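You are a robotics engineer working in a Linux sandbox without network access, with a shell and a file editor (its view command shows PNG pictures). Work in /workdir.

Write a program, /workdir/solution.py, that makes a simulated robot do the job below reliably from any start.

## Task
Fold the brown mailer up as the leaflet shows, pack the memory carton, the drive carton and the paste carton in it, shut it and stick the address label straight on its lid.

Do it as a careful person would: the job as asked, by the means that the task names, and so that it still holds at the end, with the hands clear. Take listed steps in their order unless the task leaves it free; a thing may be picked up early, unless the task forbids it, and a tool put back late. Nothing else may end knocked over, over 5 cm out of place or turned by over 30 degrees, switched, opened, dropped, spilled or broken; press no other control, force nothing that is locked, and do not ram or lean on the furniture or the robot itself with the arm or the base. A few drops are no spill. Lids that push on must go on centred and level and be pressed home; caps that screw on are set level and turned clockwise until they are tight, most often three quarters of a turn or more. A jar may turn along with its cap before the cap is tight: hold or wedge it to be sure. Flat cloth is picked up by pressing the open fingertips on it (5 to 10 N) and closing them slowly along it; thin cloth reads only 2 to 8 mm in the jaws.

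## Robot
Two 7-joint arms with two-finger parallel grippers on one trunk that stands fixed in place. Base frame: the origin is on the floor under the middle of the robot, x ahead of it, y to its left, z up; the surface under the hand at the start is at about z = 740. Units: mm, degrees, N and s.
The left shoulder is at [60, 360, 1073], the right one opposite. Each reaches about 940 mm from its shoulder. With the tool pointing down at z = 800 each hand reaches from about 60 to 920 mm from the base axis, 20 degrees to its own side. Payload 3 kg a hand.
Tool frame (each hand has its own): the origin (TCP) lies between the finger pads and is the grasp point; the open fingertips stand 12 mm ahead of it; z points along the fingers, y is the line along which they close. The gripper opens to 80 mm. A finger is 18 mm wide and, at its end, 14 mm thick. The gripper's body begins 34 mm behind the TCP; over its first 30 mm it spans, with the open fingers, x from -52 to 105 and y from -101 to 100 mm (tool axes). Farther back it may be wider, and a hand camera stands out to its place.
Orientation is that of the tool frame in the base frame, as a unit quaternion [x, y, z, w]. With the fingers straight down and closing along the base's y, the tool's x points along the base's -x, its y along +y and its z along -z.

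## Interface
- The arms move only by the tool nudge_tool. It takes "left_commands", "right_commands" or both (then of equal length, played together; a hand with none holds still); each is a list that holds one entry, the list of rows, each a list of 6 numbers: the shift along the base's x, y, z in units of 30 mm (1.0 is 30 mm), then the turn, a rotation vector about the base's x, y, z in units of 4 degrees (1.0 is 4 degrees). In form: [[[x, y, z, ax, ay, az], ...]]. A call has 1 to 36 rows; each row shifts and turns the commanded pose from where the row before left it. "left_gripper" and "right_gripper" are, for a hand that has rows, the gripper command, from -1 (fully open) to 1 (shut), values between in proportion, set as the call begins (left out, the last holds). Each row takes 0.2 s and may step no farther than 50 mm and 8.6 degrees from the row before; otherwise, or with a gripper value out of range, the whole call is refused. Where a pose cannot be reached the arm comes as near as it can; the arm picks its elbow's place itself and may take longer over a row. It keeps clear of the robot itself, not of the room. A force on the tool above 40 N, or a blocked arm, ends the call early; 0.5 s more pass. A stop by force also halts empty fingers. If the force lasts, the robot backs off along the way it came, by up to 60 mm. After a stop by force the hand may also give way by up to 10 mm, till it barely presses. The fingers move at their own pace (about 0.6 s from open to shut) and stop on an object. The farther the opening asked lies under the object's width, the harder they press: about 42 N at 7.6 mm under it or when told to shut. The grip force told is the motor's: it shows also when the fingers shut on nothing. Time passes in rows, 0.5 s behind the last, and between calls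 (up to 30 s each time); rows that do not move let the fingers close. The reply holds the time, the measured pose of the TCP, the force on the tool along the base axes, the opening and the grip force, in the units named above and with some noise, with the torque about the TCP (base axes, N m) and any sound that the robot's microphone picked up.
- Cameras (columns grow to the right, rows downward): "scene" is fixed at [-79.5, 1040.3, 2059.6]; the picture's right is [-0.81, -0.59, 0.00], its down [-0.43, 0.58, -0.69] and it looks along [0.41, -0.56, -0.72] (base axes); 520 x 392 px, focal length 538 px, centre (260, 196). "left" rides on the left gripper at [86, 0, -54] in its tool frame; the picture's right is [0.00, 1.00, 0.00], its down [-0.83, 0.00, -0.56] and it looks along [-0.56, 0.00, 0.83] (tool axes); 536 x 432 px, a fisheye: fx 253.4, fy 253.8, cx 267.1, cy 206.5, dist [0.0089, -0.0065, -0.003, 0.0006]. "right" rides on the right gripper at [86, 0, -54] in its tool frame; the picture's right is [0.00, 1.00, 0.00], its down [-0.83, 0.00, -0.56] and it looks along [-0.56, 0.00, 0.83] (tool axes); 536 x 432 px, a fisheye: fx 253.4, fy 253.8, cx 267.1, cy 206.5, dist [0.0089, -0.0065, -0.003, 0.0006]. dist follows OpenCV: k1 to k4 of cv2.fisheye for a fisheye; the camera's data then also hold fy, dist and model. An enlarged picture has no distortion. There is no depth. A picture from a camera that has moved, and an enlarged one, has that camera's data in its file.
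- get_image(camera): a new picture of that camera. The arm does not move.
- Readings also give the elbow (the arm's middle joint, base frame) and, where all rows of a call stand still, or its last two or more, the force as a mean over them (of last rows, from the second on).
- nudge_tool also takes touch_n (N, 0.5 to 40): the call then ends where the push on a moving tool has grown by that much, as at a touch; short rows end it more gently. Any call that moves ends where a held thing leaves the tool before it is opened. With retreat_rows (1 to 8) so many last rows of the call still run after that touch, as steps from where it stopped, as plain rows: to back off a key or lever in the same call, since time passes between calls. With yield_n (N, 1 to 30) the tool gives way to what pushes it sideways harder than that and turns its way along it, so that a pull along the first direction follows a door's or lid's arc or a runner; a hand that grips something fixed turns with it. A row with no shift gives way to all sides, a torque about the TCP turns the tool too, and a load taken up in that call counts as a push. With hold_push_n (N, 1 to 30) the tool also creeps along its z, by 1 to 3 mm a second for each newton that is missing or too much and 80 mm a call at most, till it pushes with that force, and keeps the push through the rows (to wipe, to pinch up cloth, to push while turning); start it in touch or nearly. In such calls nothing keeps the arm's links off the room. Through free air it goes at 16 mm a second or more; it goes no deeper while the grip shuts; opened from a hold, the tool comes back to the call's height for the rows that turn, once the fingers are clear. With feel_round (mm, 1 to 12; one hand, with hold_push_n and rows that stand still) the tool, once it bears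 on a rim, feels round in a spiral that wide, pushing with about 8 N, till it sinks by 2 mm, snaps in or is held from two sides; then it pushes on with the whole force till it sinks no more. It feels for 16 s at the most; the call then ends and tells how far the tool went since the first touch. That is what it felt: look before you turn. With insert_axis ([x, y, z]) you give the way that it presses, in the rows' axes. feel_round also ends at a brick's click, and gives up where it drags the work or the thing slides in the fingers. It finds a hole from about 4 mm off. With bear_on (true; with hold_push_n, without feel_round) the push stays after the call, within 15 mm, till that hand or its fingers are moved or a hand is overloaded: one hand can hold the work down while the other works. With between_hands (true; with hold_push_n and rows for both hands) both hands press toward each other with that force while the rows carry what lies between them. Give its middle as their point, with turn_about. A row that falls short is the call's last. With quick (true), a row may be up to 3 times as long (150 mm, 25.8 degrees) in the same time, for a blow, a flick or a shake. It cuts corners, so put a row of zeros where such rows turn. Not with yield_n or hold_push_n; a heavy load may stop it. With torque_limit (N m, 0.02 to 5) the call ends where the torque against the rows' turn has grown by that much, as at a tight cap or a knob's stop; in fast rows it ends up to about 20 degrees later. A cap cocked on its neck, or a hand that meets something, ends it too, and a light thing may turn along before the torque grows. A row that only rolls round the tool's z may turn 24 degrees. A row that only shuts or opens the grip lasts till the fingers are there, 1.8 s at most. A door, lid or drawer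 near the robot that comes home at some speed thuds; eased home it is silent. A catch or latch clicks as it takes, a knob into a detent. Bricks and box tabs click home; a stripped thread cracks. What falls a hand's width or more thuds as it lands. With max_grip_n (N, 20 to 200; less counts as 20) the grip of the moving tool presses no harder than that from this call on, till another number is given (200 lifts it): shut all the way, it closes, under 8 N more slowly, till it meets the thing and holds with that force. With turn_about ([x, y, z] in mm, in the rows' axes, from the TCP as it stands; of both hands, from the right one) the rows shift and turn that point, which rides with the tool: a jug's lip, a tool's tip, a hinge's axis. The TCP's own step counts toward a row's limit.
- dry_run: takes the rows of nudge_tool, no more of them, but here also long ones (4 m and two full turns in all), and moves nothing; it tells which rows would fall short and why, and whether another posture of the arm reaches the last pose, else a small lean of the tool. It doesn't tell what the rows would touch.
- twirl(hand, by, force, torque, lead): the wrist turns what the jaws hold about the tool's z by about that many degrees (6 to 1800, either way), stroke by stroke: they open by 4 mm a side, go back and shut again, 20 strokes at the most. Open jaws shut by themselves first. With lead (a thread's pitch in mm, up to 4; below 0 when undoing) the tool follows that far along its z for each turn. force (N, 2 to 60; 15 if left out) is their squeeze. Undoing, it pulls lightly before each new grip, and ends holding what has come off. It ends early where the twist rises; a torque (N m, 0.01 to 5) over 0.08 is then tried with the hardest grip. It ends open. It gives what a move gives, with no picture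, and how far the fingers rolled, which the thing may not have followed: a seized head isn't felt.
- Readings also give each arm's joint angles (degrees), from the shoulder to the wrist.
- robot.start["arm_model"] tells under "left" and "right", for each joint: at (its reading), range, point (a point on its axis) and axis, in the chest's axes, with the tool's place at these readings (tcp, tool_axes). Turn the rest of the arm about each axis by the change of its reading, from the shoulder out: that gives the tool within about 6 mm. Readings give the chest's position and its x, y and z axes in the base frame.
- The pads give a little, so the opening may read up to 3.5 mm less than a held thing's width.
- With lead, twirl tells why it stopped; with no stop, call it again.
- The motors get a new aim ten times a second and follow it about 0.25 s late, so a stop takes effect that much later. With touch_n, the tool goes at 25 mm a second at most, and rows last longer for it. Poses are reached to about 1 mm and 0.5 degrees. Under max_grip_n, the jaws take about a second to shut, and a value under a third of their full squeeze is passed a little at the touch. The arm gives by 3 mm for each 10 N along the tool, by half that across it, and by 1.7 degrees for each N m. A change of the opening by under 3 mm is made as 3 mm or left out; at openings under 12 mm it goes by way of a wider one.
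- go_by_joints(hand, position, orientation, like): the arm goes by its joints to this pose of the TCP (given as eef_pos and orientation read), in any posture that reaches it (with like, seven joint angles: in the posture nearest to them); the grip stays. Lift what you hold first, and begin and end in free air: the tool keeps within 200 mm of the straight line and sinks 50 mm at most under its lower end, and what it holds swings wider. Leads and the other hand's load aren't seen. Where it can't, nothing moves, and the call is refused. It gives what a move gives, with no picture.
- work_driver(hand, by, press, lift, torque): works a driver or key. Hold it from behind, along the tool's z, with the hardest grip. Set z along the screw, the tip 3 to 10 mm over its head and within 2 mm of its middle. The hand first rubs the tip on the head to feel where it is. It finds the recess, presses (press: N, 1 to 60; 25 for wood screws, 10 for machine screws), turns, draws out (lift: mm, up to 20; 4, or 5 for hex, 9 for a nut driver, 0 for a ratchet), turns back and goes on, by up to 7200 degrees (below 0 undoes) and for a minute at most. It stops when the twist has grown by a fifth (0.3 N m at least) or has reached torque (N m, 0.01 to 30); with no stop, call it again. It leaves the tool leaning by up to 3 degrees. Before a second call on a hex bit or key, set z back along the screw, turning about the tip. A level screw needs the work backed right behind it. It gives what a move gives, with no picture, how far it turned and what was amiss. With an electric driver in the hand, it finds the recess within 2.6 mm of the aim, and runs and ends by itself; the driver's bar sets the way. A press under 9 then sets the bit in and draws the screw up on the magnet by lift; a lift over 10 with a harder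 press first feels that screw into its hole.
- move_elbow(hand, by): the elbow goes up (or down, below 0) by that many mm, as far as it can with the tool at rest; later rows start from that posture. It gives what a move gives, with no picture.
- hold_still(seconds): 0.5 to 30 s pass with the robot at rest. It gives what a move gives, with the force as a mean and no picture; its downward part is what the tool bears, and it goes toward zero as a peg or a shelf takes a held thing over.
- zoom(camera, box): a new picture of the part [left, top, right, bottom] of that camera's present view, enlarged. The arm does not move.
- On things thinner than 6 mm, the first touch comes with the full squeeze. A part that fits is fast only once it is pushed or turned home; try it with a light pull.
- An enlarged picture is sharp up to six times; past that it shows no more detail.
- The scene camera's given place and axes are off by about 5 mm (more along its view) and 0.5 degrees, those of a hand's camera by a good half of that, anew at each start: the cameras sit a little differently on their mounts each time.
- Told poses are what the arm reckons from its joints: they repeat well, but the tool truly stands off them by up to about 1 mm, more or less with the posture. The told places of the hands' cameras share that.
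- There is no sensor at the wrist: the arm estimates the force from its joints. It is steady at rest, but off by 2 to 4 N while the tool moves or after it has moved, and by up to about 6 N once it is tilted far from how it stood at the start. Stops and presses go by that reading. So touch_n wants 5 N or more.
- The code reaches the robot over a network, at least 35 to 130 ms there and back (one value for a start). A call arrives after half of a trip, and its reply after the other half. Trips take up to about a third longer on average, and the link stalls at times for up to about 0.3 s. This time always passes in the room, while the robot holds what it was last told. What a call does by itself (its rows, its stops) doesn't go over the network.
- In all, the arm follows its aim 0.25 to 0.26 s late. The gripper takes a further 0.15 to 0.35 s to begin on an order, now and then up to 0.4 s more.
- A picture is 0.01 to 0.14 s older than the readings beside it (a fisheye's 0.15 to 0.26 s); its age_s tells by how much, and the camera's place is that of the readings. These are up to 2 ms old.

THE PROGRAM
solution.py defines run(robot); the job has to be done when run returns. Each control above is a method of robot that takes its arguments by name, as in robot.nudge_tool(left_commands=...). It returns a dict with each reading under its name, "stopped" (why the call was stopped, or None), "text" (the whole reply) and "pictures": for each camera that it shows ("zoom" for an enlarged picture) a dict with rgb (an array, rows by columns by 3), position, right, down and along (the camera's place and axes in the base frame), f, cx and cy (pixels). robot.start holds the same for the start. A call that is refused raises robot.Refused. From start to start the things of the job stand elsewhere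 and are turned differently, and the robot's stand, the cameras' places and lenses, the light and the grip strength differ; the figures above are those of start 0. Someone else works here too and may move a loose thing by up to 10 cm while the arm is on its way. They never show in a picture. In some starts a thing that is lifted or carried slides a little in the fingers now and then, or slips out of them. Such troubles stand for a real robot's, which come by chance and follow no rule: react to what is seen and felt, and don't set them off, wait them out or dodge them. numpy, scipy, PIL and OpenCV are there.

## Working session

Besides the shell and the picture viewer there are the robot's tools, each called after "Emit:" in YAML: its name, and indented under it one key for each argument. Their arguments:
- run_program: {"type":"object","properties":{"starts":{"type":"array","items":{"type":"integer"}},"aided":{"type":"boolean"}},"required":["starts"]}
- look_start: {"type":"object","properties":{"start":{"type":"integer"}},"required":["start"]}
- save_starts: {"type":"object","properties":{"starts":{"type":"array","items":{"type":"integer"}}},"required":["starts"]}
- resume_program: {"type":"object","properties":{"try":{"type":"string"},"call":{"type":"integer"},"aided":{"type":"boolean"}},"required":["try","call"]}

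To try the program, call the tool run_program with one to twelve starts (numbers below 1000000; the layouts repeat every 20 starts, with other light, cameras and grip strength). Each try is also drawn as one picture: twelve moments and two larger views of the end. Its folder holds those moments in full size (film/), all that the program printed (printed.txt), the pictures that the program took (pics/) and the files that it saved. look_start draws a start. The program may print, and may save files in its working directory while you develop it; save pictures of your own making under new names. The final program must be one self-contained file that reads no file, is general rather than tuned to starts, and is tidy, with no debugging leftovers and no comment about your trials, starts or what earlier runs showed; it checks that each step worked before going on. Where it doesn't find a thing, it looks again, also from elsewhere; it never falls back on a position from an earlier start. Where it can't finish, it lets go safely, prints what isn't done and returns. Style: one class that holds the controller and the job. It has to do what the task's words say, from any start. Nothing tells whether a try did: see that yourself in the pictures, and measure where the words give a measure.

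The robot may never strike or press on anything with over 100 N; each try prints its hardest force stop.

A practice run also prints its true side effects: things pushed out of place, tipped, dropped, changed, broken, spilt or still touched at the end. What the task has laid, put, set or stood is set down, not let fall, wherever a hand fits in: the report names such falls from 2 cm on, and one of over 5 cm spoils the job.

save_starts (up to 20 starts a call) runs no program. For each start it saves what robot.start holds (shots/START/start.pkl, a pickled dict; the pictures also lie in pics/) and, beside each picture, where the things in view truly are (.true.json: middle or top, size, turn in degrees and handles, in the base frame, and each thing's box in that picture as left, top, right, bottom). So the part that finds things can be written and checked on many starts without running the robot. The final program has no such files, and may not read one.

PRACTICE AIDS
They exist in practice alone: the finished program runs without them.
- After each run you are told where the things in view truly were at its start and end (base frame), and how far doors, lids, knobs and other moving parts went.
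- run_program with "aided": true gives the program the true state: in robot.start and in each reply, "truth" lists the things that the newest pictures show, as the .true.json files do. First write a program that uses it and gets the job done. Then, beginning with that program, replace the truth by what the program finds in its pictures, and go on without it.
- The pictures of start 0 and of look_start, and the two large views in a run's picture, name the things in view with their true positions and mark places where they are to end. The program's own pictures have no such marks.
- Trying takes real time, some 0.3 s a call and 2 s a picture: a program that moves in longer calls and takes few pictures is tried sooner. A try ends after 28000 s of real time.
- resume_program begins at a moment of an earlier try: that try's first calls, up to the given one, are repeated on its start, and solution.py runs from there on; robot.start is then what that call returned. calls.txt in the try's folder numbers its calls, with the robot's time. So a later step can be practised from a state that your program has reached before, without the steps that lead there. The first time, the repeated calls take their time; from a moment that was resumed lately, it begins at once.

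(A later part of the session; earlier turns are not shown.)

```bash
cd /workdir; ls; wc -l src/*.py; cat src/a_head.py
```

```text
__pycache__
dev
final.py
pics
runs
shots
solution.py
src
start0
   312 src/a_head.py
    13 src/all.py
   319 src/b_see.py
   100 src/c_plan.py
   832 src/d_job.py
    11 src/hh.py
   143 src/kin.py
    44 src/mock.py
   156 src/overlay.py
    12 src/replay.py
    43 src/search.py
    23 src/t1.py
    15 src/t2.py
    17 src/t3.py
     9 src/t4.py
    21 src/t5.py
    22 src/t6.py
    28 src/t7.py
    16 src/t8.py
    15 src/walls.py
    19 src/worlds.py
    19 src/x1.py
  2189 total
"""Folds the mailer, packs the three cartons, shuts the lid and sticks the address label on it.

Lengths are in mm and angles in degrees. A pose is (position, rotation matrix) in the base frame,
and a place is (x, y, heading) on the table. The mailer's frame has its origin on the table under
the middle of its floor, u toward the lid and v to the left. A side is 1 for left and -1 for right.
"""
import itertools

import cv2
import numpy as np
from scipy import ndimage
from scipy.spatial.transform import Rotation

LEFT, RIGHT = 'left', 'right'
HAND = {1: LEFT, -1: RIGHT}
SIDE = {LEFT: 1, RIGHT: -1}
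X, Y, Z = np.eye(3)
TABLE = 740.0
TIP = 12.0
HALF = 1.35


def vec(*values):
    return np.array(values, float)


def unit(vector):
    return vector / np.linalg.norm(vector)


def turn(axis, degrees):
    return Rotation.from_rotvec(np.radians(degrees) * axis).as_matrix()


def polar(degrees, along=1.0, across=0.0):
    c, s = np.cos(np.radians(degrees)), np.sin(np.radians(degrees))
    return vec(along * c - across * s, along * s + across * c)


def bearing(vector):
    return np.degrees(np.arctan2(vector[1], vector[0]))


def rising(degrees):
    """The direction that rises from +u by an angle."""
    return turn(-Y, degrees) @ X


def frame(z, x):
    z = unit(z)
    x = unit(x - z * (x @ z))
    return np.column_stack([x, np.cross(z, x), z])


def downward(camera, lean=0):
    """Fingers down and the camera toward a bearing; the hand leans toward its camera."""
    return turn(Z, camera) @ turn(Y, lean) @ frame(-Z, X)


def shifted(pose, shift):
    return pose[0] + shift, pose[1]


def ramp(values, low, high):
    return np.clip((values - low) / (high - low), 0, 1)


def lack(gap, wanted):
    return np.maximum(wanted - gap, 0) / 5


def wrap(degrees):
    return (degrees + 180) % 360 - 180


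def oblong(u0, u1, v0, v1):
    return [(u0, v0), (u1, v0), (u1, v1), (u0, v1)]


def mirrored(corners, su, sv):
    return [(su * u, sv * v) for u, v in corners]


EAR = [(59, 95.2), (59, 145), (65, 148), (107, 148), (121, 124), (123.3, 95.2)]
WING = [(128, 87), (130, 100), (138, 115), (153, 132), (174, 147), (208, 147), (228, 87)]
TUCK = [(234, 83), (278, 83), (291, 76), (296.5, 63)]
FRONT = [(-56.5, 95.2), (-125.3, 95.2), (-125.3, 12), (-116, 5)]
# name: parent, a point of the crease, the crease's axis, outline on the flat blank
PANELS = {
    'floor': (None, None, None, oblong(-56.5, 56.5, -98, 98)),
    'front': ('floor', (-56.5, 0), Y, FRONT + mirrored(FRONT, 1, -1)[::-1]),
    'back': ('floor', (56.5, 0), -Y, oblong(56.5, 124.5, -95.2, 95.2)),
    'lid': ('back', (124.5, 0), -Y, oblong(124.5, 234, -87, 87)),
    'tuck': ('lid', (234, 0), -Y, TUCK + mirrored(TUCK, 1, -1)[::-1]),
}
for _side, _name in HAND.items():
    PANELS.update({f'{_name} {part}': (parent, (0, _side * crease), _side * X, mirrored(corners, 1, _side))
                   for part, parent, crease, corners in (
                       ('front ear', 'front', 95.2, mirrored(EAR, -1, 1)),
                       ('back ear', 'back', 95.2, EAR),
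                       ('wing', 'lid', 87, WING),
                       ('outer', 'floor', 98, oblong(-58.5, 58.5, 98, 166.3)),
                       ('top', f'{_name} outer', 166.3, oblong(-54.5, 54.5, 166.3, 173.1)),
                       ('inner', f'{_name} top', 173.1, [(-54, 173.1), (54, 173.1), (51, 240.5), (-51, 240.5)]))})
# How a flat flap on the left is lifted by its edge: the point of its crease, the bearing and distance of the
# edge from there, the bearing of the camera, the hand's lean, and how far it moves aside after the first lift.
FLAPS = {
    'front': ((-56.5, 22), 180, 69, 90, 10, 58),
    'back ear': ((86, 95.2), 90, 53.3, 90, 8, 0),
    'wing': ((191, 87), 90, 60, 90, 8, 0),
    'inner': ((0, 169.7), 90, 70.8, 180, 0, 0),
}
LID_HINGE = vec(56.5, 0, 69.35)
LID_LENGTH = 109.5
LID_HOLD = 91.5, -1
FORK_LEAN = 52
# name: size, its v in the box, and the roll that keeps the outer finger off the wall
CARTONS = {'memory': ((85, 46, 16), 43, 6), 'drive': ((98, 40, 16), -46, -6), 'paste': ((90, 28, 17), -3, 0)}
LABEL_HEIGHT = 75.0
LABEL_V = -18.0
LABEL_PITCH = 50
# Postures of a resting arm: the camera's bearing and the lean of the left hand, and the joint angles. With the
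# elbow out for work from above and up for work from the side, the arms keep clear of each other and of their stops.
FROM_ABOVE = 90, 0, [-85, 74, 110, 127, -65, 95, -44]
FROM_SIDE = 90, 50, [20, -2, -36, 129, 48, 77, -128]
CAMERA_UP = -90, -50, [20, -2, -36, 129, 48, 77, 52]
HIGH_ELBOW = 90, 0, [-11, -10, 11, 133, 2, 57, -92]

CELL = 5.0
GRID = np.stack(np.meshgrid(np.arange(100, 1100, CELL), np.arange(-650, 750, CELL), [TABLE], indexing='ij'), axis=-1)[:, :, 0]
SHOULDER = {LEFT: vec(60, 360), RIGHT: vec(60, -360)}
REACH = 775
WORK_PLACE = vec(485, 40, 0)
BOX_PLACE = vec(505, 10, 5)
# In the mailer's frame: the blank, where the hands' bodies and the fingers come down to the height of the
# feeder and of a carton, and where the box and its upright lid keep a hand from a carton.
BLANK = [panel[3] for panel in PANELS.values()]
HANDS = [oblong(-200, 190, -200, 198), oblong(-200, 104, -275, 272), oblong(-110, 56, -310, 310), oblong(-42, 36, -362, 362)]
FINGERS = [oblong(70, 102, -176, 0), oblong(175, 207, -175, 0), oblong(-14, 14, -278, 0)]
SHUTTING = [oblong(-100, 115, -245, 245), oblong(-60, 225, -150, 100)]
WRISTS = (-20, 285, 345, 1), (-88, 105, 340, 0.2)
BESIDE_BOX = [oblong(-20, 130, -258, 0), oblong(-130, 0, -210, 0)]


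class MailerJob:
    def __init__(self, robot):
        self.robot = robot
        self.reading = dict(robot.start)
        self.aim = {hand: self.pose(hand) for hand in SIDE}
        self.mounts = {hand: np.zeros(6) for hand in SIDE}
        self.rims = {name: self.outline([(*corner, HALF) for corner in panel[3]]) for name, panel in PANELS.items()}
        self.postures = dict.fromkeys(SIDE)
        self.clicks = 0
        self.place = None
        self.folds = dict.fromkeys(PANELS, 0.0)
        self.holder = self.held_by = self.anchor = None
        self.cartons = {}
        self.carried = None
        self.label = None
        self.near_edge = self.right_edge = self.back = None
        self.work_place = None

    # ---- Controller ----

    def call(self, control, **arguments):
        try:
            reply = getattr(self.robot, control)(**arguments)
        except self.robot.Refused as refusal:
            raise RuntimeError(f'{control} was refused: {refusal}') from None
        self.reading.update(reply)
        self.clicks += reply['text'].partition('heard:')[2].partition('\n')[0].count('click')
        return reply

    def pose(self, hand):
        return vec(*self.reading[hand + '_eef_pos']), Rotation.from_quat(self.reading[hand + '_orientation']).as_matrix()

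    def opening(self, hand):
        return self.reading[hand + '_grip_width']

    def force(self, hand):
        return vec(*self.reading[hand + '_contact_force'])

    @staticmethod
    def rows(poses, step, spin):
        """Rows that lead through the poses, none longer than the step or turning more than the spin."""
        rows = []
        for (start, before), (end, after) in zip(poses, poses[1:]):
            shift, twist = end - start, Rotation.from_matrix(after @ before.T).as_rotvec(degrees=True)
            count = max(1, int(np.ceil(max(np.linalg.norm(shift) / step, np.linalg.norm(twist) / spin) - 1e-6)))
            rows += [np.r_[shift / 30 / count, twist / 4 / count].tolist()] * count
        return rows

    def play(self, paths, step=25, spin=6, grips=None, **options):
        """Takes each hand through its poses. Gives what ended that early, or None."""
        rows = {hand: self.rows([self.aim[hand], *poses], step, spin) for hand, poses in paths.items()}
        count = max(len(entry) for entry in rows.values())
        options.update({hand + '_gripper': float(1 - opening / 40) for hand, opening in (grips or {}).items() if opening is not None})
        for first in range(0, count, 36):
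            for hand, entry in rows.items():
                options[hand + '_commands'] = [(entry + [[0.0] * 6] * count)[first:min(first + 36, count)]]
            reply = self.call('nudge_tool', **options)
            if reply['stopped']:
                break
        trouble = reply['stopped']
        for hand, poses in paths.items():
            position, rotation = self.pose(hand)
            off = np.linalg.norm(position - poses[-1][0])
            skew = np.degrees(Rotation.from_matrix(rotation @ poses[-1][1].T).magnitude())
            astray = np.linalg.norm(self.force(hand)) < 5 and (off > 2.5 or skew > 2)
            short = 'short by' in reply['text']
            self.aim[hand] = (position, rotation) if reply['stopped'] or short or astray else poses[-1]
            if short and (off > 8 or skew > 6):
                trouble = trouble or f'the {hand} arm falls short'
        return trouble

    def move(self, hand, poses, step=25, spin=6, grip=None, **options):
        trouble = self.play({hand: poses}, step, spin, {hand: grip}, **options)
        if trouble:
            raise RuntimeError(trouble)

    def shift(self, hand, shift, step=35):
        self.move(hand, [shifted(self.aim[hand], shift)], step)

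    def grip(self, hand, opening, rows=2, **options):
        self.move(hand, [self.aim[hand]] * rows, grip=opening, **options)

    def wait(self, seconds):
        self.call('hold_still', seconds=seconds)

    def winding(self, hand, pose):
        """The way to a pose that turns the camera round the side on which the wrist has room."""
        start, middle = self.aim[hand], 95 * SIDE[hand]
        change = wrap(bearing(pose[1][:, 0]) - middle) - wrap(bearing(start[1][:, 0]) - middle)
        return [((start[0] + pose[0]) / 2, turn(Z, change / 2) @ start[1]), pose] if abs(change) > 150 else [pose]

    def hop(self, hand, pose, height=100, grip=None, step=25):
        """Goes up, across with the fingertips at that height or more, and down to a pose."""
        def lifted(low):
            return shifted(low, Z * max(TABLE + TIP + height - low[0][2], 0))

        if self.aim[hand][0][2] < TABLE + TIP + height - 1:
            self.move(hand, [lifted(self.aim[hand])], 45)
        self.move(hand, self.winding(hand, lifted(pose)), 48, 8.5, grip)
        if pose[0][2] < TABLE + TIP + height - 1:
            self.move(hand, [pose], step)

    def push(self, hand, axis, force, poses):
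        """Goes through the poses, one a row, keeping up a push along the axis. Gives the push at the end."""
        self.call('nudge_tool', **{hand + '_commands': [self.rows(poses, 50, 8.6)]}, hold_push_n=force, insert_axis=axis.tolist())
        pushing = -self.force(hand) @ axis
        self.aim[hand] = self.pose(hand)[0] + axis * max(pushing, 0) * 0.35, poses[-1][1]
        return pushing

    def press_down(self, hand, force, rows=8):
        return self.push(hand, -Z, force, [self.aim[hand]] * rows)

    def swing(self, hand, pose, like):
        """Goes to a pose by the joints, into the posture nearest to the given angles."""
        reply = self.call('go_by_joints', hand=hand, position=pose[0].tolist(),
                          orientation=Rotation.from_matrix(pose[1]).as_quat().tolist(), like=like)
        self.aim[hand] = self.pose(hand)
        if reply['stopped']:
            raise RuntimeError(reply['stopped'])

    def chain(self, hand, angles):
        """For rows of joint angles: the tool's position and rotation, and each joint's axis and a point on it."""
        model = self.robot.start['arm_model'][hand]
        rotation, shift, axes, points = np.tile(np.eye(3), (len(angles), 1, 1)), vec(*self.reading['chest position']), [], []
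        for axis, point, change in zip(model['axis'], model['point'], (angles - model['at']).T):
            axes.append(rotation @ axis)
            points.append(rotation @ point + shift)
            rotation = rotation @ turn(unit(vec(*axis)), change[:, None])
            shift = points[-1] - rotation @ point
        return rotation @ model['tcp'] + shift, rotation @ np.transpose(model['tool_axes']), np.stack(axes, 1), np.stack(points, 1)

    def posture_for(self, hand, poses):
        """Joint angles at the first pose from which the arm follows the others far from its stops, with its elbow high."""
        low, high = np.transpose(self.robot.start['arm_model'][hand]['range'])
        angles, first, merit = np.random.default_rng(0).uniform(low + 15, high - 15, (300, 7)), None, 25
        for pose in poses:
            before = angles
            for _ in range(70 if first is None else 8):
                position, rotation, axes, points = self.chain(hand, angles)
                error = np.hstack([(pose[0] - position) / 300, Rotation.from_matrix(pose[1] @ rotation.transpose(0, 2, 1)).as_rotvec()])
                off = np.linalg.norm(error, axis=1, keepdims=True)
                slopes = np.concatenate([np.cross(axes, position[:, None] - points) / 300, axes], axis=2)
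                change = slopes @ np.linalg.solve(slopes.transpose(0, 2, 1) @ slopes + 1e-3 * np.eye(6), error[..., None])
                angles = np.clip(angles + np.degrees(change[..., 0]) / np.maximum(off / 0.3, 1), low, high)
            if first is None:
                first = before = angles
            merit = np.min([np.broadcast_to(merit, len(angles)), np.minimum(angles - low, high - angles).min(1), 25 - 3000 * off[:, 0],
                            50 - abs(angles - before).max(1), (points[:, 3, 2] - 1000) / 5, (SIDE[hand] * points[:, 3, 1] - 30) / 4], axis=0)
        return first[np.argmax(merit - 0.01 * abs(first - self.reading[hand + '_joint angles']).sum(1))].tolist()

    def rest(self, hand, posture=FROM_ABOVE):
        """Takes a hand high up on its own side, and its arm into a known posture."""
        camera, lean, angles = posture
        pose = vec(540, SIDE[hand] * 360, 1050), downward(SIDE[hand] * camera, lean)
        above = shifted(self.aim[hand], Z * max(1020 - self.aim[hand][0][2], 0))
        self.play({hand: [above, ((above[0] + 2 * pose[0]) / 3, above[1])]}, 48)
        try:
            self.swing(hand, pose, angles)
        except RuntimeError:
            self.play({hand: self.winding(hand, pose)}, 48, 8.5)
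            self.swing(hand, pose, angles)
        self.postures[hand] = posture

    def picture(self, hand):
        """A view from a hand's camera, taken once the arm has settled."""
        self.wait(0.5)
        return self.develop(hand, self.call('get_image', camera=hand)['pictures'][hand])
```

```bash
cd /workdir; cat src/d_job.py
```

```text
    # ---- Poses on the mailer ----

    def tcp(self, point, rotation):
        return self.placed(vec(*point), self.place), turn(Z, self.place[2]) @ rotation

    def tip(self, point, rotation):
        return self.tcp(vec(*point) - TIP * rotation[:, 2], rotation)

    def along(self, direction):
        return turn(Z, self.place[2]) @ direction

    def local(self, point):
        return (point - vec(*self.place[:2], TABLE)) @ turn(Z, self.place[2])

    def pin_pose(self, u, v, lean, height):
        return self.tip((u, v, 2 * HALF + polar(lean, 9)[1] + height), downward(np.sign(v) * 90, lean))

    def flap_pose(self, flap, side, angle, under=0, gap=0, up=0):
        """The shut fingertips at the free edge of a flap that stands at an angle, or so far under that edge."""
        (u, v), outward, length, camera, lean, aside = FLAPS[flap]
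        narrow = outward == camera
        edge = polar(angle, length, -HALF) - polar(max(angle, 90 if narrow else 105), under)
        u, v = vec(u, v + (aside if under else 0)) + polar(outward, edge[0] + gap + (8 if narrow else 12.5))
        return self.tip((u, side * v, HALF + edge[1] + up), downward(side * camera, np.interp(angle, (50, 100), (0, lean))))

    def flap_axis(self, flap, side, angle):
        """From the free edge of a flap toward its crease."""
        flat, up = polar(angle)
        return -self.along(vec(*polar(side * FLAPS[flap][1], flat), up))

    def front_pose(self, side, angle, radius=57):
        out, up = polar(angle, radius)
        return self.tcp((-56.5 - out, side * 65, HALF + up), turn(Y, angle - 90) @ downward(side * 90, 15))

    def ear_pose(self, side, angle, height=40):
        """One finger of the half-open hand behind a front ear."""
        out, back = polar(angle, 38, -HALF)
        return self.tip((back - 84.5 + np.interp(angle, (75, 105), (-18, 0)), side * (104 + out), height),
                        turn(Y, np.interp(angle, (0, 50), (9, 0))) @ downward(side * 90, np.interp(angle, (-20, 75), (-10, 12))))

    def wing_grip(self, back, wing, bend=0, radius=47):
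        """The jaws on the right wing, by which the back wall is first raised."""
        lid = rising(back + bend)
        flat, up = polar(wing)
        out = -flat * Y + up * rising(back + bend + 90)
        return self.tcp(vec(56.5, -87.5, HALF) + 68 * rising(back) + 66 * lid + radius * out, frame(-out, -lid))

    def corner_pose(self, side, back, lid, away=0, slant=36, v=74, radius=93):
        """The jaws on a side edge of the lid."""
        up = rising(back + lid)
        c, s = polar(slant)
        fingers = -(c * side * Y + s * up)
        return self.tip(vec(56.5, side * v, HALF) + 68 * rising(back) + radius * up - away * fingers, frame(fingers, s * side * Y - c * up))

    def inner_grip(self, side, outer, inner, radius=52):
        """The jaws on an inner wall, given its slope and that of its outer wall."""
        v, z = vec(98, HALF) + polar(outer, 68.3) + polar(outer + (inner - outer) / 4, 6.8) + polar(inner, radius)
        return self.tcp((-6, side * v, z), turn(X, side * (inner - 90)) @ downward(180, 8))

    def straddle_pose(self, side, opening, v, z, lean):
        """The jaws over a side wall, with the edge of the outer pad at (v, z)."""
        rotation = turn(X, -side * lean) @ downward(180, np.interp(v, (150, 215), (8, 0)))
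        v, z = vec(v, z) + polar(90 - lean, TIP, opening / 2)
        return self.tcp((-6, side * v, z), rotation)

    def wing_pose(self, side, angle, radius=38, gap=0):
        """The shut fingers lie behind a wing of the upright lid."""
        rotation = frame(vec(0, *polar(15, -1)) * (1, side, 1), -Z)
        normal, out = vec(*polar(side * angle), 0), vec(*polar(side * (angle + 90)), 0)
        gap += HALF + 9 * abs(rotation[:, 0] @ normal) + 14 * abs(rotation[:, 1] @ normal)
        return self.tip(LID_HINGE + (0, side * 87, 66) + radius * out + gap * normal, rotation)

    def tuck_grip(self, tuck, away=0):
        """The right jaws on the side edge of the tuck flap of the upright lid."""
        position, rotation = self.corner_pose(-1, 90, 0, away, 15, 68, 151)
        rotation = rotation @ turn(Z, 180)
        ridge, bend = self.placed(LID_HINGE + LID_LENGTH * Z, self.place), turn(self.along(-Y), tuck)
        return ridge + bend @ (position - ridge), bend @ rotation

    def tuck_pose(self, tuck, gap=0):
        """The front finger of the forked left hand lies on the tuck flap of the upright lid."""
        rotation, normal = turn(Y, FORK_LEAN) @ downward(90), rising(tuck)
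        gap += HALF + 9 * abs(rotation[:, 0] @ normal) + 7 * abs(rotation[:, 1] @ normal)
        return self.tip(LID_HINGE + (0, 14, LID_LENGTH) + 43 * rising(90 + tuck) + gap * normal + 39 * rotation[:, 1], rotation)

    def fork_pose(self, lid, opening, lean=None, reach=61.7):
        """The jaws astride the ridge of lid and tuck; the rear fingertip lies on the lid, so far from the ridge."""
        rotation = turn(Y, FORK_LEAN - lid if lean is None else lean) @ downward(90)
        point = LID_HINGE + 14 * Y + (LID_LENGTH - reach) * rising(90 + lid) + HALF * rising(lid)
        return self.tip(point - opening / 2 * rotation[:, 1], rotation)

    # ---- Holding the mailer ----

    def planar(self, hand):
        position, rotation = self.pose(hand)
        return vec(*(position + TIP * rotation[:, 2])[:2], bearing(rotation[:, 1]))

    def hold(self, hand, by):
        self.holder, self.held_by, self.anchor = hand, by, (self.planar(hand), self.place)

    def follow(self):
        """The mailer goes where the hand that holds it goes."""
        (then, place), now = self.anchor, self.planar(self.holder)
        change = wrap(now[2] - then[2])
        self.place = vec(*(now[:2] + polar(change, *(place - then)[:2])), wrap(place[2] + change))

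    def hover(self, hand, pose, height, grip, folds=()):
        """Hops to pose() and looks at the mailer from there, again and again if it has been moved."""
        if self.postures[hand] == FROM_ABOVE and self.reading[hand + '_joint angles'][1] < 35:
            self.rest(hand)
        for _ in range(4):
            self.hop(hand, pose(), height, grip)
            if self.look(hand, folds=folds) < 12:
                return
            if self.held_by == 'pin':
                break
        raise RuntimeError('the mailer has moved')

    def away(self, hand, height=180):
        """Takes a hand to its side of the mailer, from where it sees all of it."""
        heading = np.clip(self.place[2], -30, 30)
        position = self.placed(vec(60, SIDE[hand] * 255, height), (*self.place[:2], heading))
        self.hop(hand, (position, downward(heading + SIDE[hand] * 90)), height - 70)

    def bear(self, hand):
        """Sets the push of a pinning hand to 25 N."""
        self.shift(hand, (self.force(hand) - 25 * Z) * (0.4, 0.4, 0.36), 3)

    def pin(self, hand, u, v, lean):
        """Holds the blank down with both fingertips."""
        self.move(hand, [self.pin_pose(u, v, lean, 4)], 30)
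        self.move(hand, [self.pin_pose(u, v, lean, -9)], 4)
        self.bear(hand)
        self.hold(hand, 'pin')

    def put_pin(self, hand, u, v, lean):
        self.hover(hand, lambda: self.pin_pose(u, v, lean, 100), 100, 80)
        self.pin(hand, u, v, lean)

    def renew_hold(self):
        """A force stop makes both hands give way."""
        if self.held_by == 'pin' and self.force(self.holder)[2] < 15:
            self.aim[self.holder] = self.pose(self.holder)
            self.bear(self.holder)
            self.bear(self.holder)

    def release(self, away=70):
        hand = self.holder
        if self.held_by == 'pin':
            self.follow()
            self.move(hand, [(self.pose(hand)[0] + away * Z, self.aim[hand][1])], 35)
        else:
            self.grip(hand, 44)
            self.shift(hand, -away * self.aim[hand][1][:, 2])
        self.holder = self.held_by = None

    def clamp(self, hand, what, thickest=7):
        self.grip(hand, 0)
        if not 1.2 < self.opening(hand) < thickest:
            raise RuntimeError(f'the {what} is not in the jaws')

    # ---- Folding ----

    def loosen(self, hand, flap, side, force):
        """Pushes on the edge of a flat flap and lifts it, so that it stays open by a finger's width."""
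        def pose(angle=0, gap=0, up=0):
            return self.flap_pose(flap, side, angle, 0, gap, up)

        self.move(hand, [pose(0, -14, 6)], 30)
        self.move(hand, [pose(0, -14)], 3)
        level = self.pose(hand)[0][2] - pose(up=2 * HALF)[0][2]
        self.move(hand, [pose(0, -14, 6), pose(0, 6, 6)], 10)
        for _ in range(4):
            self.renew_hold()
            low, pushing = pose(0, 6, level + 0.65), 0
            if not self.play({hand: [shifted(low, 2 * Z), low, low]}, 8):
                error = self.pose(hand)[0][2] - low[0][2]
                if abs(error) > 0.8:
                    self.shift(hand, -error / 2 * Z)
                self.push(hand, self.flap_axis(flap, side, 0), force, [low] * 7)
                self.follow()
            if not self.reading['stopped']:
                pushing = self.push(hand, self.flap_axis(flap, side, 20), force,
                                    [pose(angle) for angle in (0, 1.5, 4, 7, 10, 14, 18, 22, 26, 30, 34, 38, 42, 42, 42)])
                self.follow()
            height = self.local(self.pose(hand)[0])[2] - 8
            clear = self.pose(hand)[0] - 7 * self.flap_axis(flap, side, 0) + 3 * Z, self.aim[hand][1]
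            self.move(hand, [clear, pose(0, 0, 0.8 * height + 4), pose(0, 7, 0.4 * height + 4)])
            self.aim[hand] = self.pose(hand)[0], self.aim[hand][1]
            self.follow()
            if pushing > 3.5:
                return level
        raise RuntimeError(f'the {flap} does not come up')

    def bend(self, hand, flap, side, level, top, dwell, press=0):
        """Gets under a loosened flap and bends it far enough over for it to spring back to where it should stand."""
        def pose(angle, under=11, gap=0, up=0):
            return self.flap_pose(flap, side, angle, under, gap, up)

        low = pose(0, 0.01, 5, level + 2.5)
        self.move(hand, [low], 20)
        self.push(hand, self.flap_axis(flap, side, 0), 8, [low] * 8)
        self.push(hand, self.flap_axis(flap, side, 10), 8, [pose(angle, 10) for angle in (9, 12, 16, 21, 27, 33, 39, 45, 51, 57)])
        if self.reading['stopped']:
            raise RuntimeError(self.reading['stopped'])
        self.follow()
        self.move(hand, [pose(angle) for angle in (*range(70, top, 8), top)], 13)
        for _ in range(3 if press else 0):
            self.push(hand, self.flap_axis(flap, side, 60), press, [self.aim[hand]] * 16)
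            if not self.reading['stopped']:
                break
            self.renew_hold()
        self.wait(dwell)
        self.move(hand, [pose(angle) for angle in np.linspace(top, top / 2, 4)[1:]] + [pose(top / 2, 1, 12, 15)], 28)
        self.follow()

    def lift_flap(self, flap, side, force, top, dwell):
        hand, name = HAND[side], f'{HAND[side]} {flap}'
        self.renew_hold()
        self.hover(hand, lambda: self.flap_pose(flap, side, 0, 0, -14, 100), 100, 0, [name])
        level = self.loosen(hand, flap, side, force) if self.folds[name] < 10 else 0
        self.bend(hand, flap, side, level, top, dwell)
        self.folds[name] = 0.56 * top

    def check_fold(self, hand, name, least):
        self.away(hand)
        self.look(hand, folds=[name])
        if self.folds[name] < least:
            raise RuntimeError(f'the {name} is not folded')

    def front_is_near(self):
        """Whether the front wall lies too near the right shoulder for that arm."""
        return np.linalg.norm(self.placed(-125 * X, self.place)[:2] - SHOULDER[RIGHT]) < 340

    def raise_front(self):
        if self.folds['front'] > 70:
            return
        facing = 1 if abs(self.place[2]) < 90 else -1
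        cramped = self.gaps(self.zone([oblong(40, 140, 0, facing * 172)]), self.feeder_rim(), self.place).min() < 12
        worker, holder = (LEFT, RIGHT) if cramped or self.front_is_near() or self.place[2] < -20 else (RIGHT, LEFT)
        side = SIDE[worker] * facing
        for _ in range(3):
            self.play({holder: self.winding(holder, self.pin_pose(60, -side * 38, 20, 90)),
                       worker: self.winding(worker, self.flap_pose('front', side, 0, 0, -14, 100))}, 48, 8.5, {holder: 80, worker: 0})
            if self.look(LEFT, RIGHT) < 12:
                break
        self.pin(holder, 60, -side * 38, 20)
        if self.look(worker) > 12:
            raise RuntimeError('the mailer has moved')
        level = self.loosen(worker, 'front', side, 10) if self.folds['front'] < 10 else 0
        self.release(10)
        self.pin(holder, 120, -side * 42, 18)
        self.bend(worker, 'front', side, level, 134, 3, 26)
        self.folds['front'] = 86
        self.release(100)
        self.away(holder)
        self.check_fold(worker, 'front', 70)

    def take_front(self, side):
        hand = HAND[side]
        if self.holder == hand:
            return
        if self.holder:
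            self.release()
        self.away(HAND[-side])
        self.hover(hand, lambda: self.front_pose(side, 86, 125), 110, 44)
        self.move(hand, [self.front_pose(side, 86)])
        self.clamp(hand, 'front wall')
        self.folds['front'] = 86
        self.hold(hand, 'front')

    def slide(self, route):
        """The hand that holds the mailer slides it through the places."""
        position, rotation = self.aim[self.holder]
        poses = [(self.placed(self.local(position), place) + Z, turn(Z, place[2] - self.place[2]) @ rotation) for place in route]
        self.move(self.holder, poses[:-1] + [shifted(poses[-1], -Z)], 12, 4)
        self.follow()

    def carry_blank(self):
        self.take_front(1 if self.front_is_near() else -1)
        self.slide(self.work_place)

    def fold_front_ear(self, side):
        hand, name = HAND[side], f'{HAND[side]} front ear'
        self.take_front(-side)
        self.hover(hand, lambda: self.ear_pose(side, -24, 100), 100, 50)
        self.move(hand, [self.ear_pose(side, -24)], 30)
        self.move(hand, [self.ear_pose(side, angle) for angle in range(-10, 125, 12)], 20)
        self.move(hand, [self.tip((-51.3, side * 69, 40), turn(Y, -3) @ downward(side * 90, 12))] * 3, 8, grip=20)
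        self.wait(3)
        self.move(hand, [self.ear_pose(side, angle) for angle in (122, 100, 85)] + [self.ear_pose(side, 85, 90)], 20, grip=50)
        self.folds[name] = 87
        self.check_fold(hand, name, 60)

    def pin_beside(self, side, u):
        """The hand on one side pins the lid's root while the other one works."""
        if (self.holder, self.held_by) != (HAND[side], 'pin'):
            if self.holder:
                self.release()
            self.away(HAND[-side])
            self.put_pin(HAND[side], u, side * 58, 10)

    def fold_back_ear(self, side):
        self.pin_beside(-side, 100 if side > 0 else 135)
< truncated lines 306-547 >
...ap, near the wing that the other one folds."""
        hand, other, name = HAND[side], HAND[-side], f'{HAND[side]} wing'

        def top(height):
            return self.tcp(LID_HINGE + (0, side * 35, height), downward(-side * 90))

        self.rest(other, HIGH_ELBOW)
        self.rest(hand, FROM_SIDE)
        self.hover(other, lambda: top(225), 280, 60)
        self.move(other, [top(160)], 20)
        self.clamp(other, 'tuck flap')
        self.hold(other, 'tuck')
        self.move(hand, [shifted(self.wing_pose(side, 0, 130, 20), 70 * Z), shifted(self.wing_pose(side, 0, 60, 20), 45 * Z)], 45, 8.5, 0)
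        self.move(hand, [self.wing_pose(side, 0, gap=20)] + [self.wing_pose(side, angle) for angle in range(0, 91, 15)], 20)
        self.move(hand, [self.wing_pose(side, angle) for angle in range(104, 161, 14)], 12)
        self.wait(2)
        self.move(hand, [self.wing_pose(side, angle) for angle in (140, 120, 100, 85)] + [self.wing_pose(side, 85, gap=50)])
        self.folds[name] = 88
        self.move(hand, [self.wing_pose(side, 85, gap=90)], 40)
        self.release()
        self.look(LEFT, RIGHT, folds=[name])
        if self.folds[name] < 65:
            raise RuntimeError(f'the {name} is not folded')

    def fork_lid(self):
        """The right hand bends the tuck flap over, and the left one takes lid and flap between its open fingers."""
        self.rest(RIGHT, CAMERA_UP)
        self.hop(LEFT, self.tuck_pose(75, 70), 270, 64)
        self.move(RIGHT, [self.tuck_grip(0, 70)], 30, grip=40)
        self.move(RIGHT, [self.tuck_grip(0)], 20)
        self.clamp(RIGHT, 'tuck flap')
        self.press_down(RIGHT, 11)
        self.push(RIGHT, -Z, 11, [self.tuck_grip(tuck) for tuck in (*range(0, 76, 5), 75, 75)])
        self.move(LEFT, [self.tuck_pose(75, 15)], 20)
        self.move(LEFT, [self.tuck_pose(75, 1)], 6)
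        self.grip(RIGHT, 13, 3)
        self.aim[RIGHT] = self.pose(RIGHT)
        self.shift(RIGHT, -75 * self.aim[RIGHT][1][:, 2], 20)
        self.move(LEFT, [self.tuck_pose(tuck) for tuck in (82, 88, 95, 102)] + [self.fork_pose(0, 64)], 6)
        self.shift(RIGHT, self.along(-110 * Y), 45)
        self.rest(RIGHT, FROM_SIDE)
        self.move(RIGHT, [self.tcp((0, -230, 170), downward(-90, 60))], 40, 8.5, 80)

    def shut_lid(self):
        self.fork_lid()
        self.move(LEFT, [self.fork_pose(lid, 64) for lid in range(8, 41, 8)], 10, 4)
        for opening in (54, 48, 42):
            self.move(LEFT, [self.fork_pose(42, opening)] * 3, grip=opening)
            self.move(LEFT, [self.fork_pose(lid, opening) for lid in (48, 54, 59, 63)], 8, 4)
            if self.force(LEFT)[2] < 11:
                break
            self.move(LEFT, [self.fork_pose(lid, opening) for lid in (54, 42)], 8, 4)
        else:
            raise RuntimeError('the tuck flap does not go in')
        self.move(LEFT, [self.fork_pose(63.5, 67), self.fork_pose(64, 80), self.fork_pose(64, 80)], grip=80)
        self.move(LEFT, [self.fork_pose(lid, 80, np.interp(lid, (64, 85), (FORK_LEAN - 64, 0))) for lid in (69, 74, 80, 85, 88)], 4)
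        self.shift(LEFT, 40 * Z, 25)
        self.folds.update(lid=84, tuck=95)
        self.look(RIGHT, folds=['lid'])
        if self.folds['lid'] < 70:
            raise RuntimeError('the tuck flap is not in the box')
        self.move(LEFT, [self.tcp((-32, 0, 120), downward(90))], grip=0)
        self.move(LEFT, [self.tcp((-32, 0, 88), downward(90))], 8)
        self.press_down(LEFT, 15)
        self.move(LEFT, [shifted(self.pose(LEFT), 80 * Z)])
        self.folds.update(lid=91, tuck=88)
        self.away(LEFT)
        self.look(LEFT, RIGHT, folds=['lid'])
        if self.folds['lid'] < 85:
            raise RuntimeError('the lid is not shut')

    # ---- Label ----

    @staticmethod
    def slanted(heading, tip, pitch):
        """The jaws open up and down and point along the heading, down by the pitch."""
        rotation = turn(Z, heading) @ frame(rising(-pitch), -Y)
        return tip - TIP * rotation[:, 2], rotation

    def take_label(self):
        def find(views, guess, span):
            return self.find_label(views, guess, (span, span, 60 if span < 200 else 175))

        def pose(forward, up):
            return self.slanted(self.label[2], self.placed(vec(forward - 42.5, 0, LABEL_HEIGHT + up), self.label), 40)

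        self.rest(LEFT, HIGH_ELBOW)
        for _ in range(4):
            before = self.label
            self.hop(LEFT, (self.placed(vec(0, 0, LABEL_HEIGHT + 110), before), downward(before[2] + 180)), 170, 80)
            self.label = self.seek(LEFT, find, before)
            if self.distance(before, self.label) < 15:
                break
        path = [pose(*point) for point in ((-30, 130), (-28, 70), (-25, 12), (17.5, 12), (34, 70), (20, 140))]
        self.swing(LEFT, path[0], self.posture_for(LEFT, path))
        self.move(LEFT, [pose(-25, 12)], grip=50)
        self.move(LEFT, [pose(17.5, 12)], 10)
        self.grip(LEFT, 0, 5)
        self.move(LEFT, [pose(20, 25), pose(28, 50), pose(34, 70)], 6)
        self.move(LEFT, path[-1:])
        self.carried = 'label'

    def label_pose(self, end, middle, up=0, slip=(0, 0, 0)):
        """The left hand's pose when the label's free third and its middle third slope by so much.

        The slip tells how the label sits in the jaws: shifted to the camera's side, farther out, and turned.
        """
        u, z = vec(42.5, 70.4 + up) + polar(180 - end, 28.3) + polar(180 - middle, 28.3) + polar(180 - LABEL_PITCH, 21.5)
        position, rotation = self.slanted(self.place[2], self.placed(vec(u, LABEL_V, z), self.place), LABEL_PITCH)
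        turned = rotation @ turn(Y, -slip[2])
        return position + TIP * rotation[:, 2] - turned @ (slip[0], 0, slip[1] + TIP), turned

    def label_slip(self):
        """Measures with the right camera how the label sits in the left jaws."""
        position, rotation = self.pose(LEFT)
        face = self.outline([(x, 0, z) for z, x in oblong(-7, 78, -30, 30)], 3)

        def shape(values, view):
            hanging = face @ (turn(Y, values[2]) @ turn(X, values[3])).T + (values[0], 0, values[1] + TIP)
            return [hanging @ rotation.T + position]

        view = self.picture(RIGHT)
        view['seen'] = view['round']
        values, agree, _ = max((self.fit([view], 'light', shape, (0, 0, skew, 0), (6, 6, 10, 6)) for skew in (0, -12, 12)), key=lambda fit: fit[1])
        if agree < 0.4:
            self.carried = None
            raise RuntimeError('the label is not in the jaws')
        return values[:3]

    def dab_pose(self, u, up, lean):
        rotation = downward(-20 if lean else 0, lean)
        return self.tip(vec(u, LABEL_V, 70.2 + up) - (9 if lean else 0) * rotation[:, 0], rotation)

    def stick_label(self):
        """Lays the label's free end on the lid, holds it there while the jaws let go, and presses it all down."""
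        if not self.carried:
            self.take_label()
        self.rest(RIGHT, HIGH_ELBOW)
        self.swing(LEFT, self.label_pose(LABEL_PITCH, LABEL_PITCH, 110), [24, -3, 18, 142, -70, 26, -168])
        self.move(RIGHT, [self.tcp((100, -260, 220), downward(-45, 20))], 45, 8.5, 80)
        self.look(RIGHT)
        self.move(LEFT, [self.label_pose(LABEL_PITCH + 5, LABEL_PITCH + 3, 25)], 20)
        self.move(RIGHT, [self.tcp((165, -200, 190), downward(-30, 20)), self.tcp((165, -60, 190), downward(-15, 20))], 40, 8.5)
        self.look(RIGHT)
        slip = self.label_slip()
        self.move(LEFT, [self.label_pose(LABEL_PITCH + 5, LABEL_PITCH + 3, up, slip) for up in (15, 0)]
                  + [self.label_pose(LABEL_PITCH * (1 - share), LABEL_PITCH * (1 - share / 1.5), 0, slip) for share in np.linspace(0, 1, 6)], 5)
        self.move(LEFT, [self.label_pose(0, 8, 0, slip), self.label_pose(0, 0, 0, slip)], 3)
        self.move(RIGHT, [self.dab_pose(70, 45, 50), self.dab_pose(30, 14, 50), self.dab_pose(8, 3, 50)], 15, grip=0)
        self.press_down(RIGHT, 12, 7)
        self.carried = None
        upper = self.aim[LEFT][1][:, 1] * np.sign(self.aim[LEFT][1][2, 1])
        self.move(LEFT, [shifted(self.aim[LEFT], upper * rise) for rise in (3, 7, 7)], grip=14)
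        self.shift(LEFT, self.along(-21 * X), 2)
        self.shift(LEFT, self.along(vec(-30, 0, 10)), 6)
        self.shift(LEFT, self.along(vec(0, 200, 60)), 40)
        self.move(RIGHT, [shifted(self.pose(RIGHT), 30 * Z), self.dab_pose(30, 40, 0)], spin=8)
        for u in (30, 1, -28):
            self.move(RIGHT, [self.dab_pose(u, 20, 0), self.dab_pose(u, 2, 0)], 8)
            self.press_down(RIGHT, 10, 6)
            self.aim[RIGHT] = self.pose(RIGHT)
            self.shift(RIGHT, 20 * Z)
        self.shift(RIGHT, 110 * Z)

    def check_label(self):
        face = self.outline([(*p, 70.7) for p in oblong(-42.5, 42.5, -30, 30)], 3)
        self.look(RIGHT)
        values, agree, _ = self.fit([self.picture(RIGHT)], 'light', lambda values, view: [self.placed(face, values)],
                                    (*self.placed(vec(0, LABEL_V, 0), self.place)[:2], self.place[2]), (8, 8, 8))
        if agree < 0.6 or abs(wrap(values[2] - self.place[2])) > 5:
            raise RuntimeError('the label is not seen straight on the lid')

    # ---- The job ----

    def view_from(self, centre, x, y, z, camera, lean=0):
        """Views from both hands, which stand on either side of a point."""
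        self.play({hand: self.winding(hand, (vec(centre[0] + x, centre[1] + side * y, z), downward(side * camera, lean)))
                   for side, hand in HAND.items()}, 48, 8.5, dict.fromkeys(SIDE, 80))
        return [self.picture(hand) for hand in SIDE]

    def survey(self):
        """Finds the blank, the cartons, the label and the free part of the table."""
        for x, z in ((480, 1080), (620, 1080), (380, 1050)):
            views = self.view_from((0, 0), x, 200, z, 180, -15)
            place, score = self.find_mailer(views, (500, 50, 0), (260, 330, 175))
            if score > 0.5:
                views += self.view_from(place, 50, 170, 990, 90) + self.view_from(place, 130, 150, 960, 45)
                self.place, agree = self.calibrate(views, place)
                if agree > 0.55:
                    break
        else:
            raise RuntimeError('the mailer is not found')
        self.label, score = self.find_label(views[0::2], (620, self.place[1] + 300, 0), (280, 300, 60))
        if score < 0.5:
            self.label = self.seek(LEFT, lambda views, guess, span: self.find_label(views, guess, (span, span, 175)), self.label)
        self.rest(LEFT)
        for name in CARTONS:
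            place, score = self.find_carton(views[1::2], name, (540, self.place[1] - 230, 0), 330)
            self.cartons[name] = place if score > 0.5 else \
                self.seek(RIGHT, lambda views, guess, span: self.find_carton(views, name, guess, span), place)
        self.map_table(views)

    def let_go(self, keep_lid=False):
        """Puts down a carton, opens the jaws and takes the hands up and aside."""
        if self.carried in CARTONS and self.opening(RIGHT) > 10:
            self.aim[RIGHT] = self.pose(RIGHT)
            self.round_lid(shifted(self.carton_pose(self.carried, self.cartons[self.carried]), 30 * Z), 100)
            self.set_down(self.carton_pose(self.carried, self.cartons[self.carried]))
        if self.carried in CARTONS:
            self.carried = None
        if not (keep_lid and self.held_by == 'lid' and 1.2 < self.opening(self.holder) < 7):
            self.holder = self.held_by = None
        free = [hand for hand in SIDE if hand != self.holder and not (hand == LEFT and self.carried)]
        for hand in free:
            self.aim[hand] = self.pose(hand)
            self.play({hand: [self.aim[hand]] * 3}, grips={hand: min(self.opening(hand) + 26, 80)}, max_grip_n=200)
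            self.play({hand: [shifted(self.pose(hand), -80 * self.aim[hand][1][:, 2])]})
        for hand in free:
            self.rest(hand)
        return free

    def recover(self, folds):
        free = self.let_go(keep_lid=True)
        if self.place is not None:
            for hand in free:
                self.away(hand, 230)
            self.look(*free, folds=folds)

    def attempt(self, what, step, *arguments, folds=(), tries=3):
        """Does a step; when it fails, steps back, looks at the folds that it concerns and tries again."""
        for count in range(1, tries + 1):
            try:
                if count > 1:
                    self.recover(folds)
                return step(*arguments)
            except RuntimeError as error:
                if count == tries:
                    raise RuntimeError(f'{what}: {error}') from None
                print(f'Trying again to {what}: {error}')

    def make_room(self):
        route, parks, _ = self.plan()
        for name, place in parks.items():
            self.rest(RIGHT)
            self.attempt(f'move the {name} carton aside', self.park, name, place)
        self.work_place = route
        self.rest(RIGHT)

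    def steps(self):
        yield 'find the things', self.survey, (), ()
        yield 'make room', self.make_room, (), ()
        yield 'raise the front wall', self.raise_front, (), ['front']
        yield 'slide the blank to where there is room', self.carry_blank, (), ['front']
        for side, name in HAND.items():
            yield f'fold the {name} front ear', self.fold_front_ear, (side,), [f'{name} front ear']
        for side, name in HAND.items():
            yield f'fold the {name} back ear', self.fold_back_ear, (side,), [f'{name} back ear']
        yield 'raise the back wall', self.raise_back, (), ['back', 'right wing']
        for side, name in HAND.items():
            yield f'fold the {name} wall', self.fold_wall, (side,), ()
        for name in CARTONS:
            yield f'pack the {name} carton', self.pack, (name,), ()
        yield 'slide the box within reach of both arms', self.carry_box, (), ()
        for side, name in HAND.items():
            yield f'fold the {name} wing', self.fold_wing, (side,), [f'{name} wing']
        yield 'shut the lid', self.shut_lid, (), ['lid', 'tuck']
        yield 'stick the label on', self.stick_label, (), ()
        yield 'check the label', self.check_label, (), ()

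    def work(self):
        steps = list(self.steps())
        for index, (what, step, arguments, folds) in enumerate(steps):
            try:
                self.attempt(what, step, *arguments, folds=folds)
            except RuntimeError as error:
                print(f'Gave up: {error}. Not done: ' + '; '.join(entry[0] for entry in steps[index:]) + '.')
                try:
                    self.let_go()
                except RuntimeError as error:
                    print(f'The hands could not be cleared: {error}')
                return
        print('The mailer is folded, packed, shut and labelled.')


def run(robot):
    MailerJob(robot).work()
```

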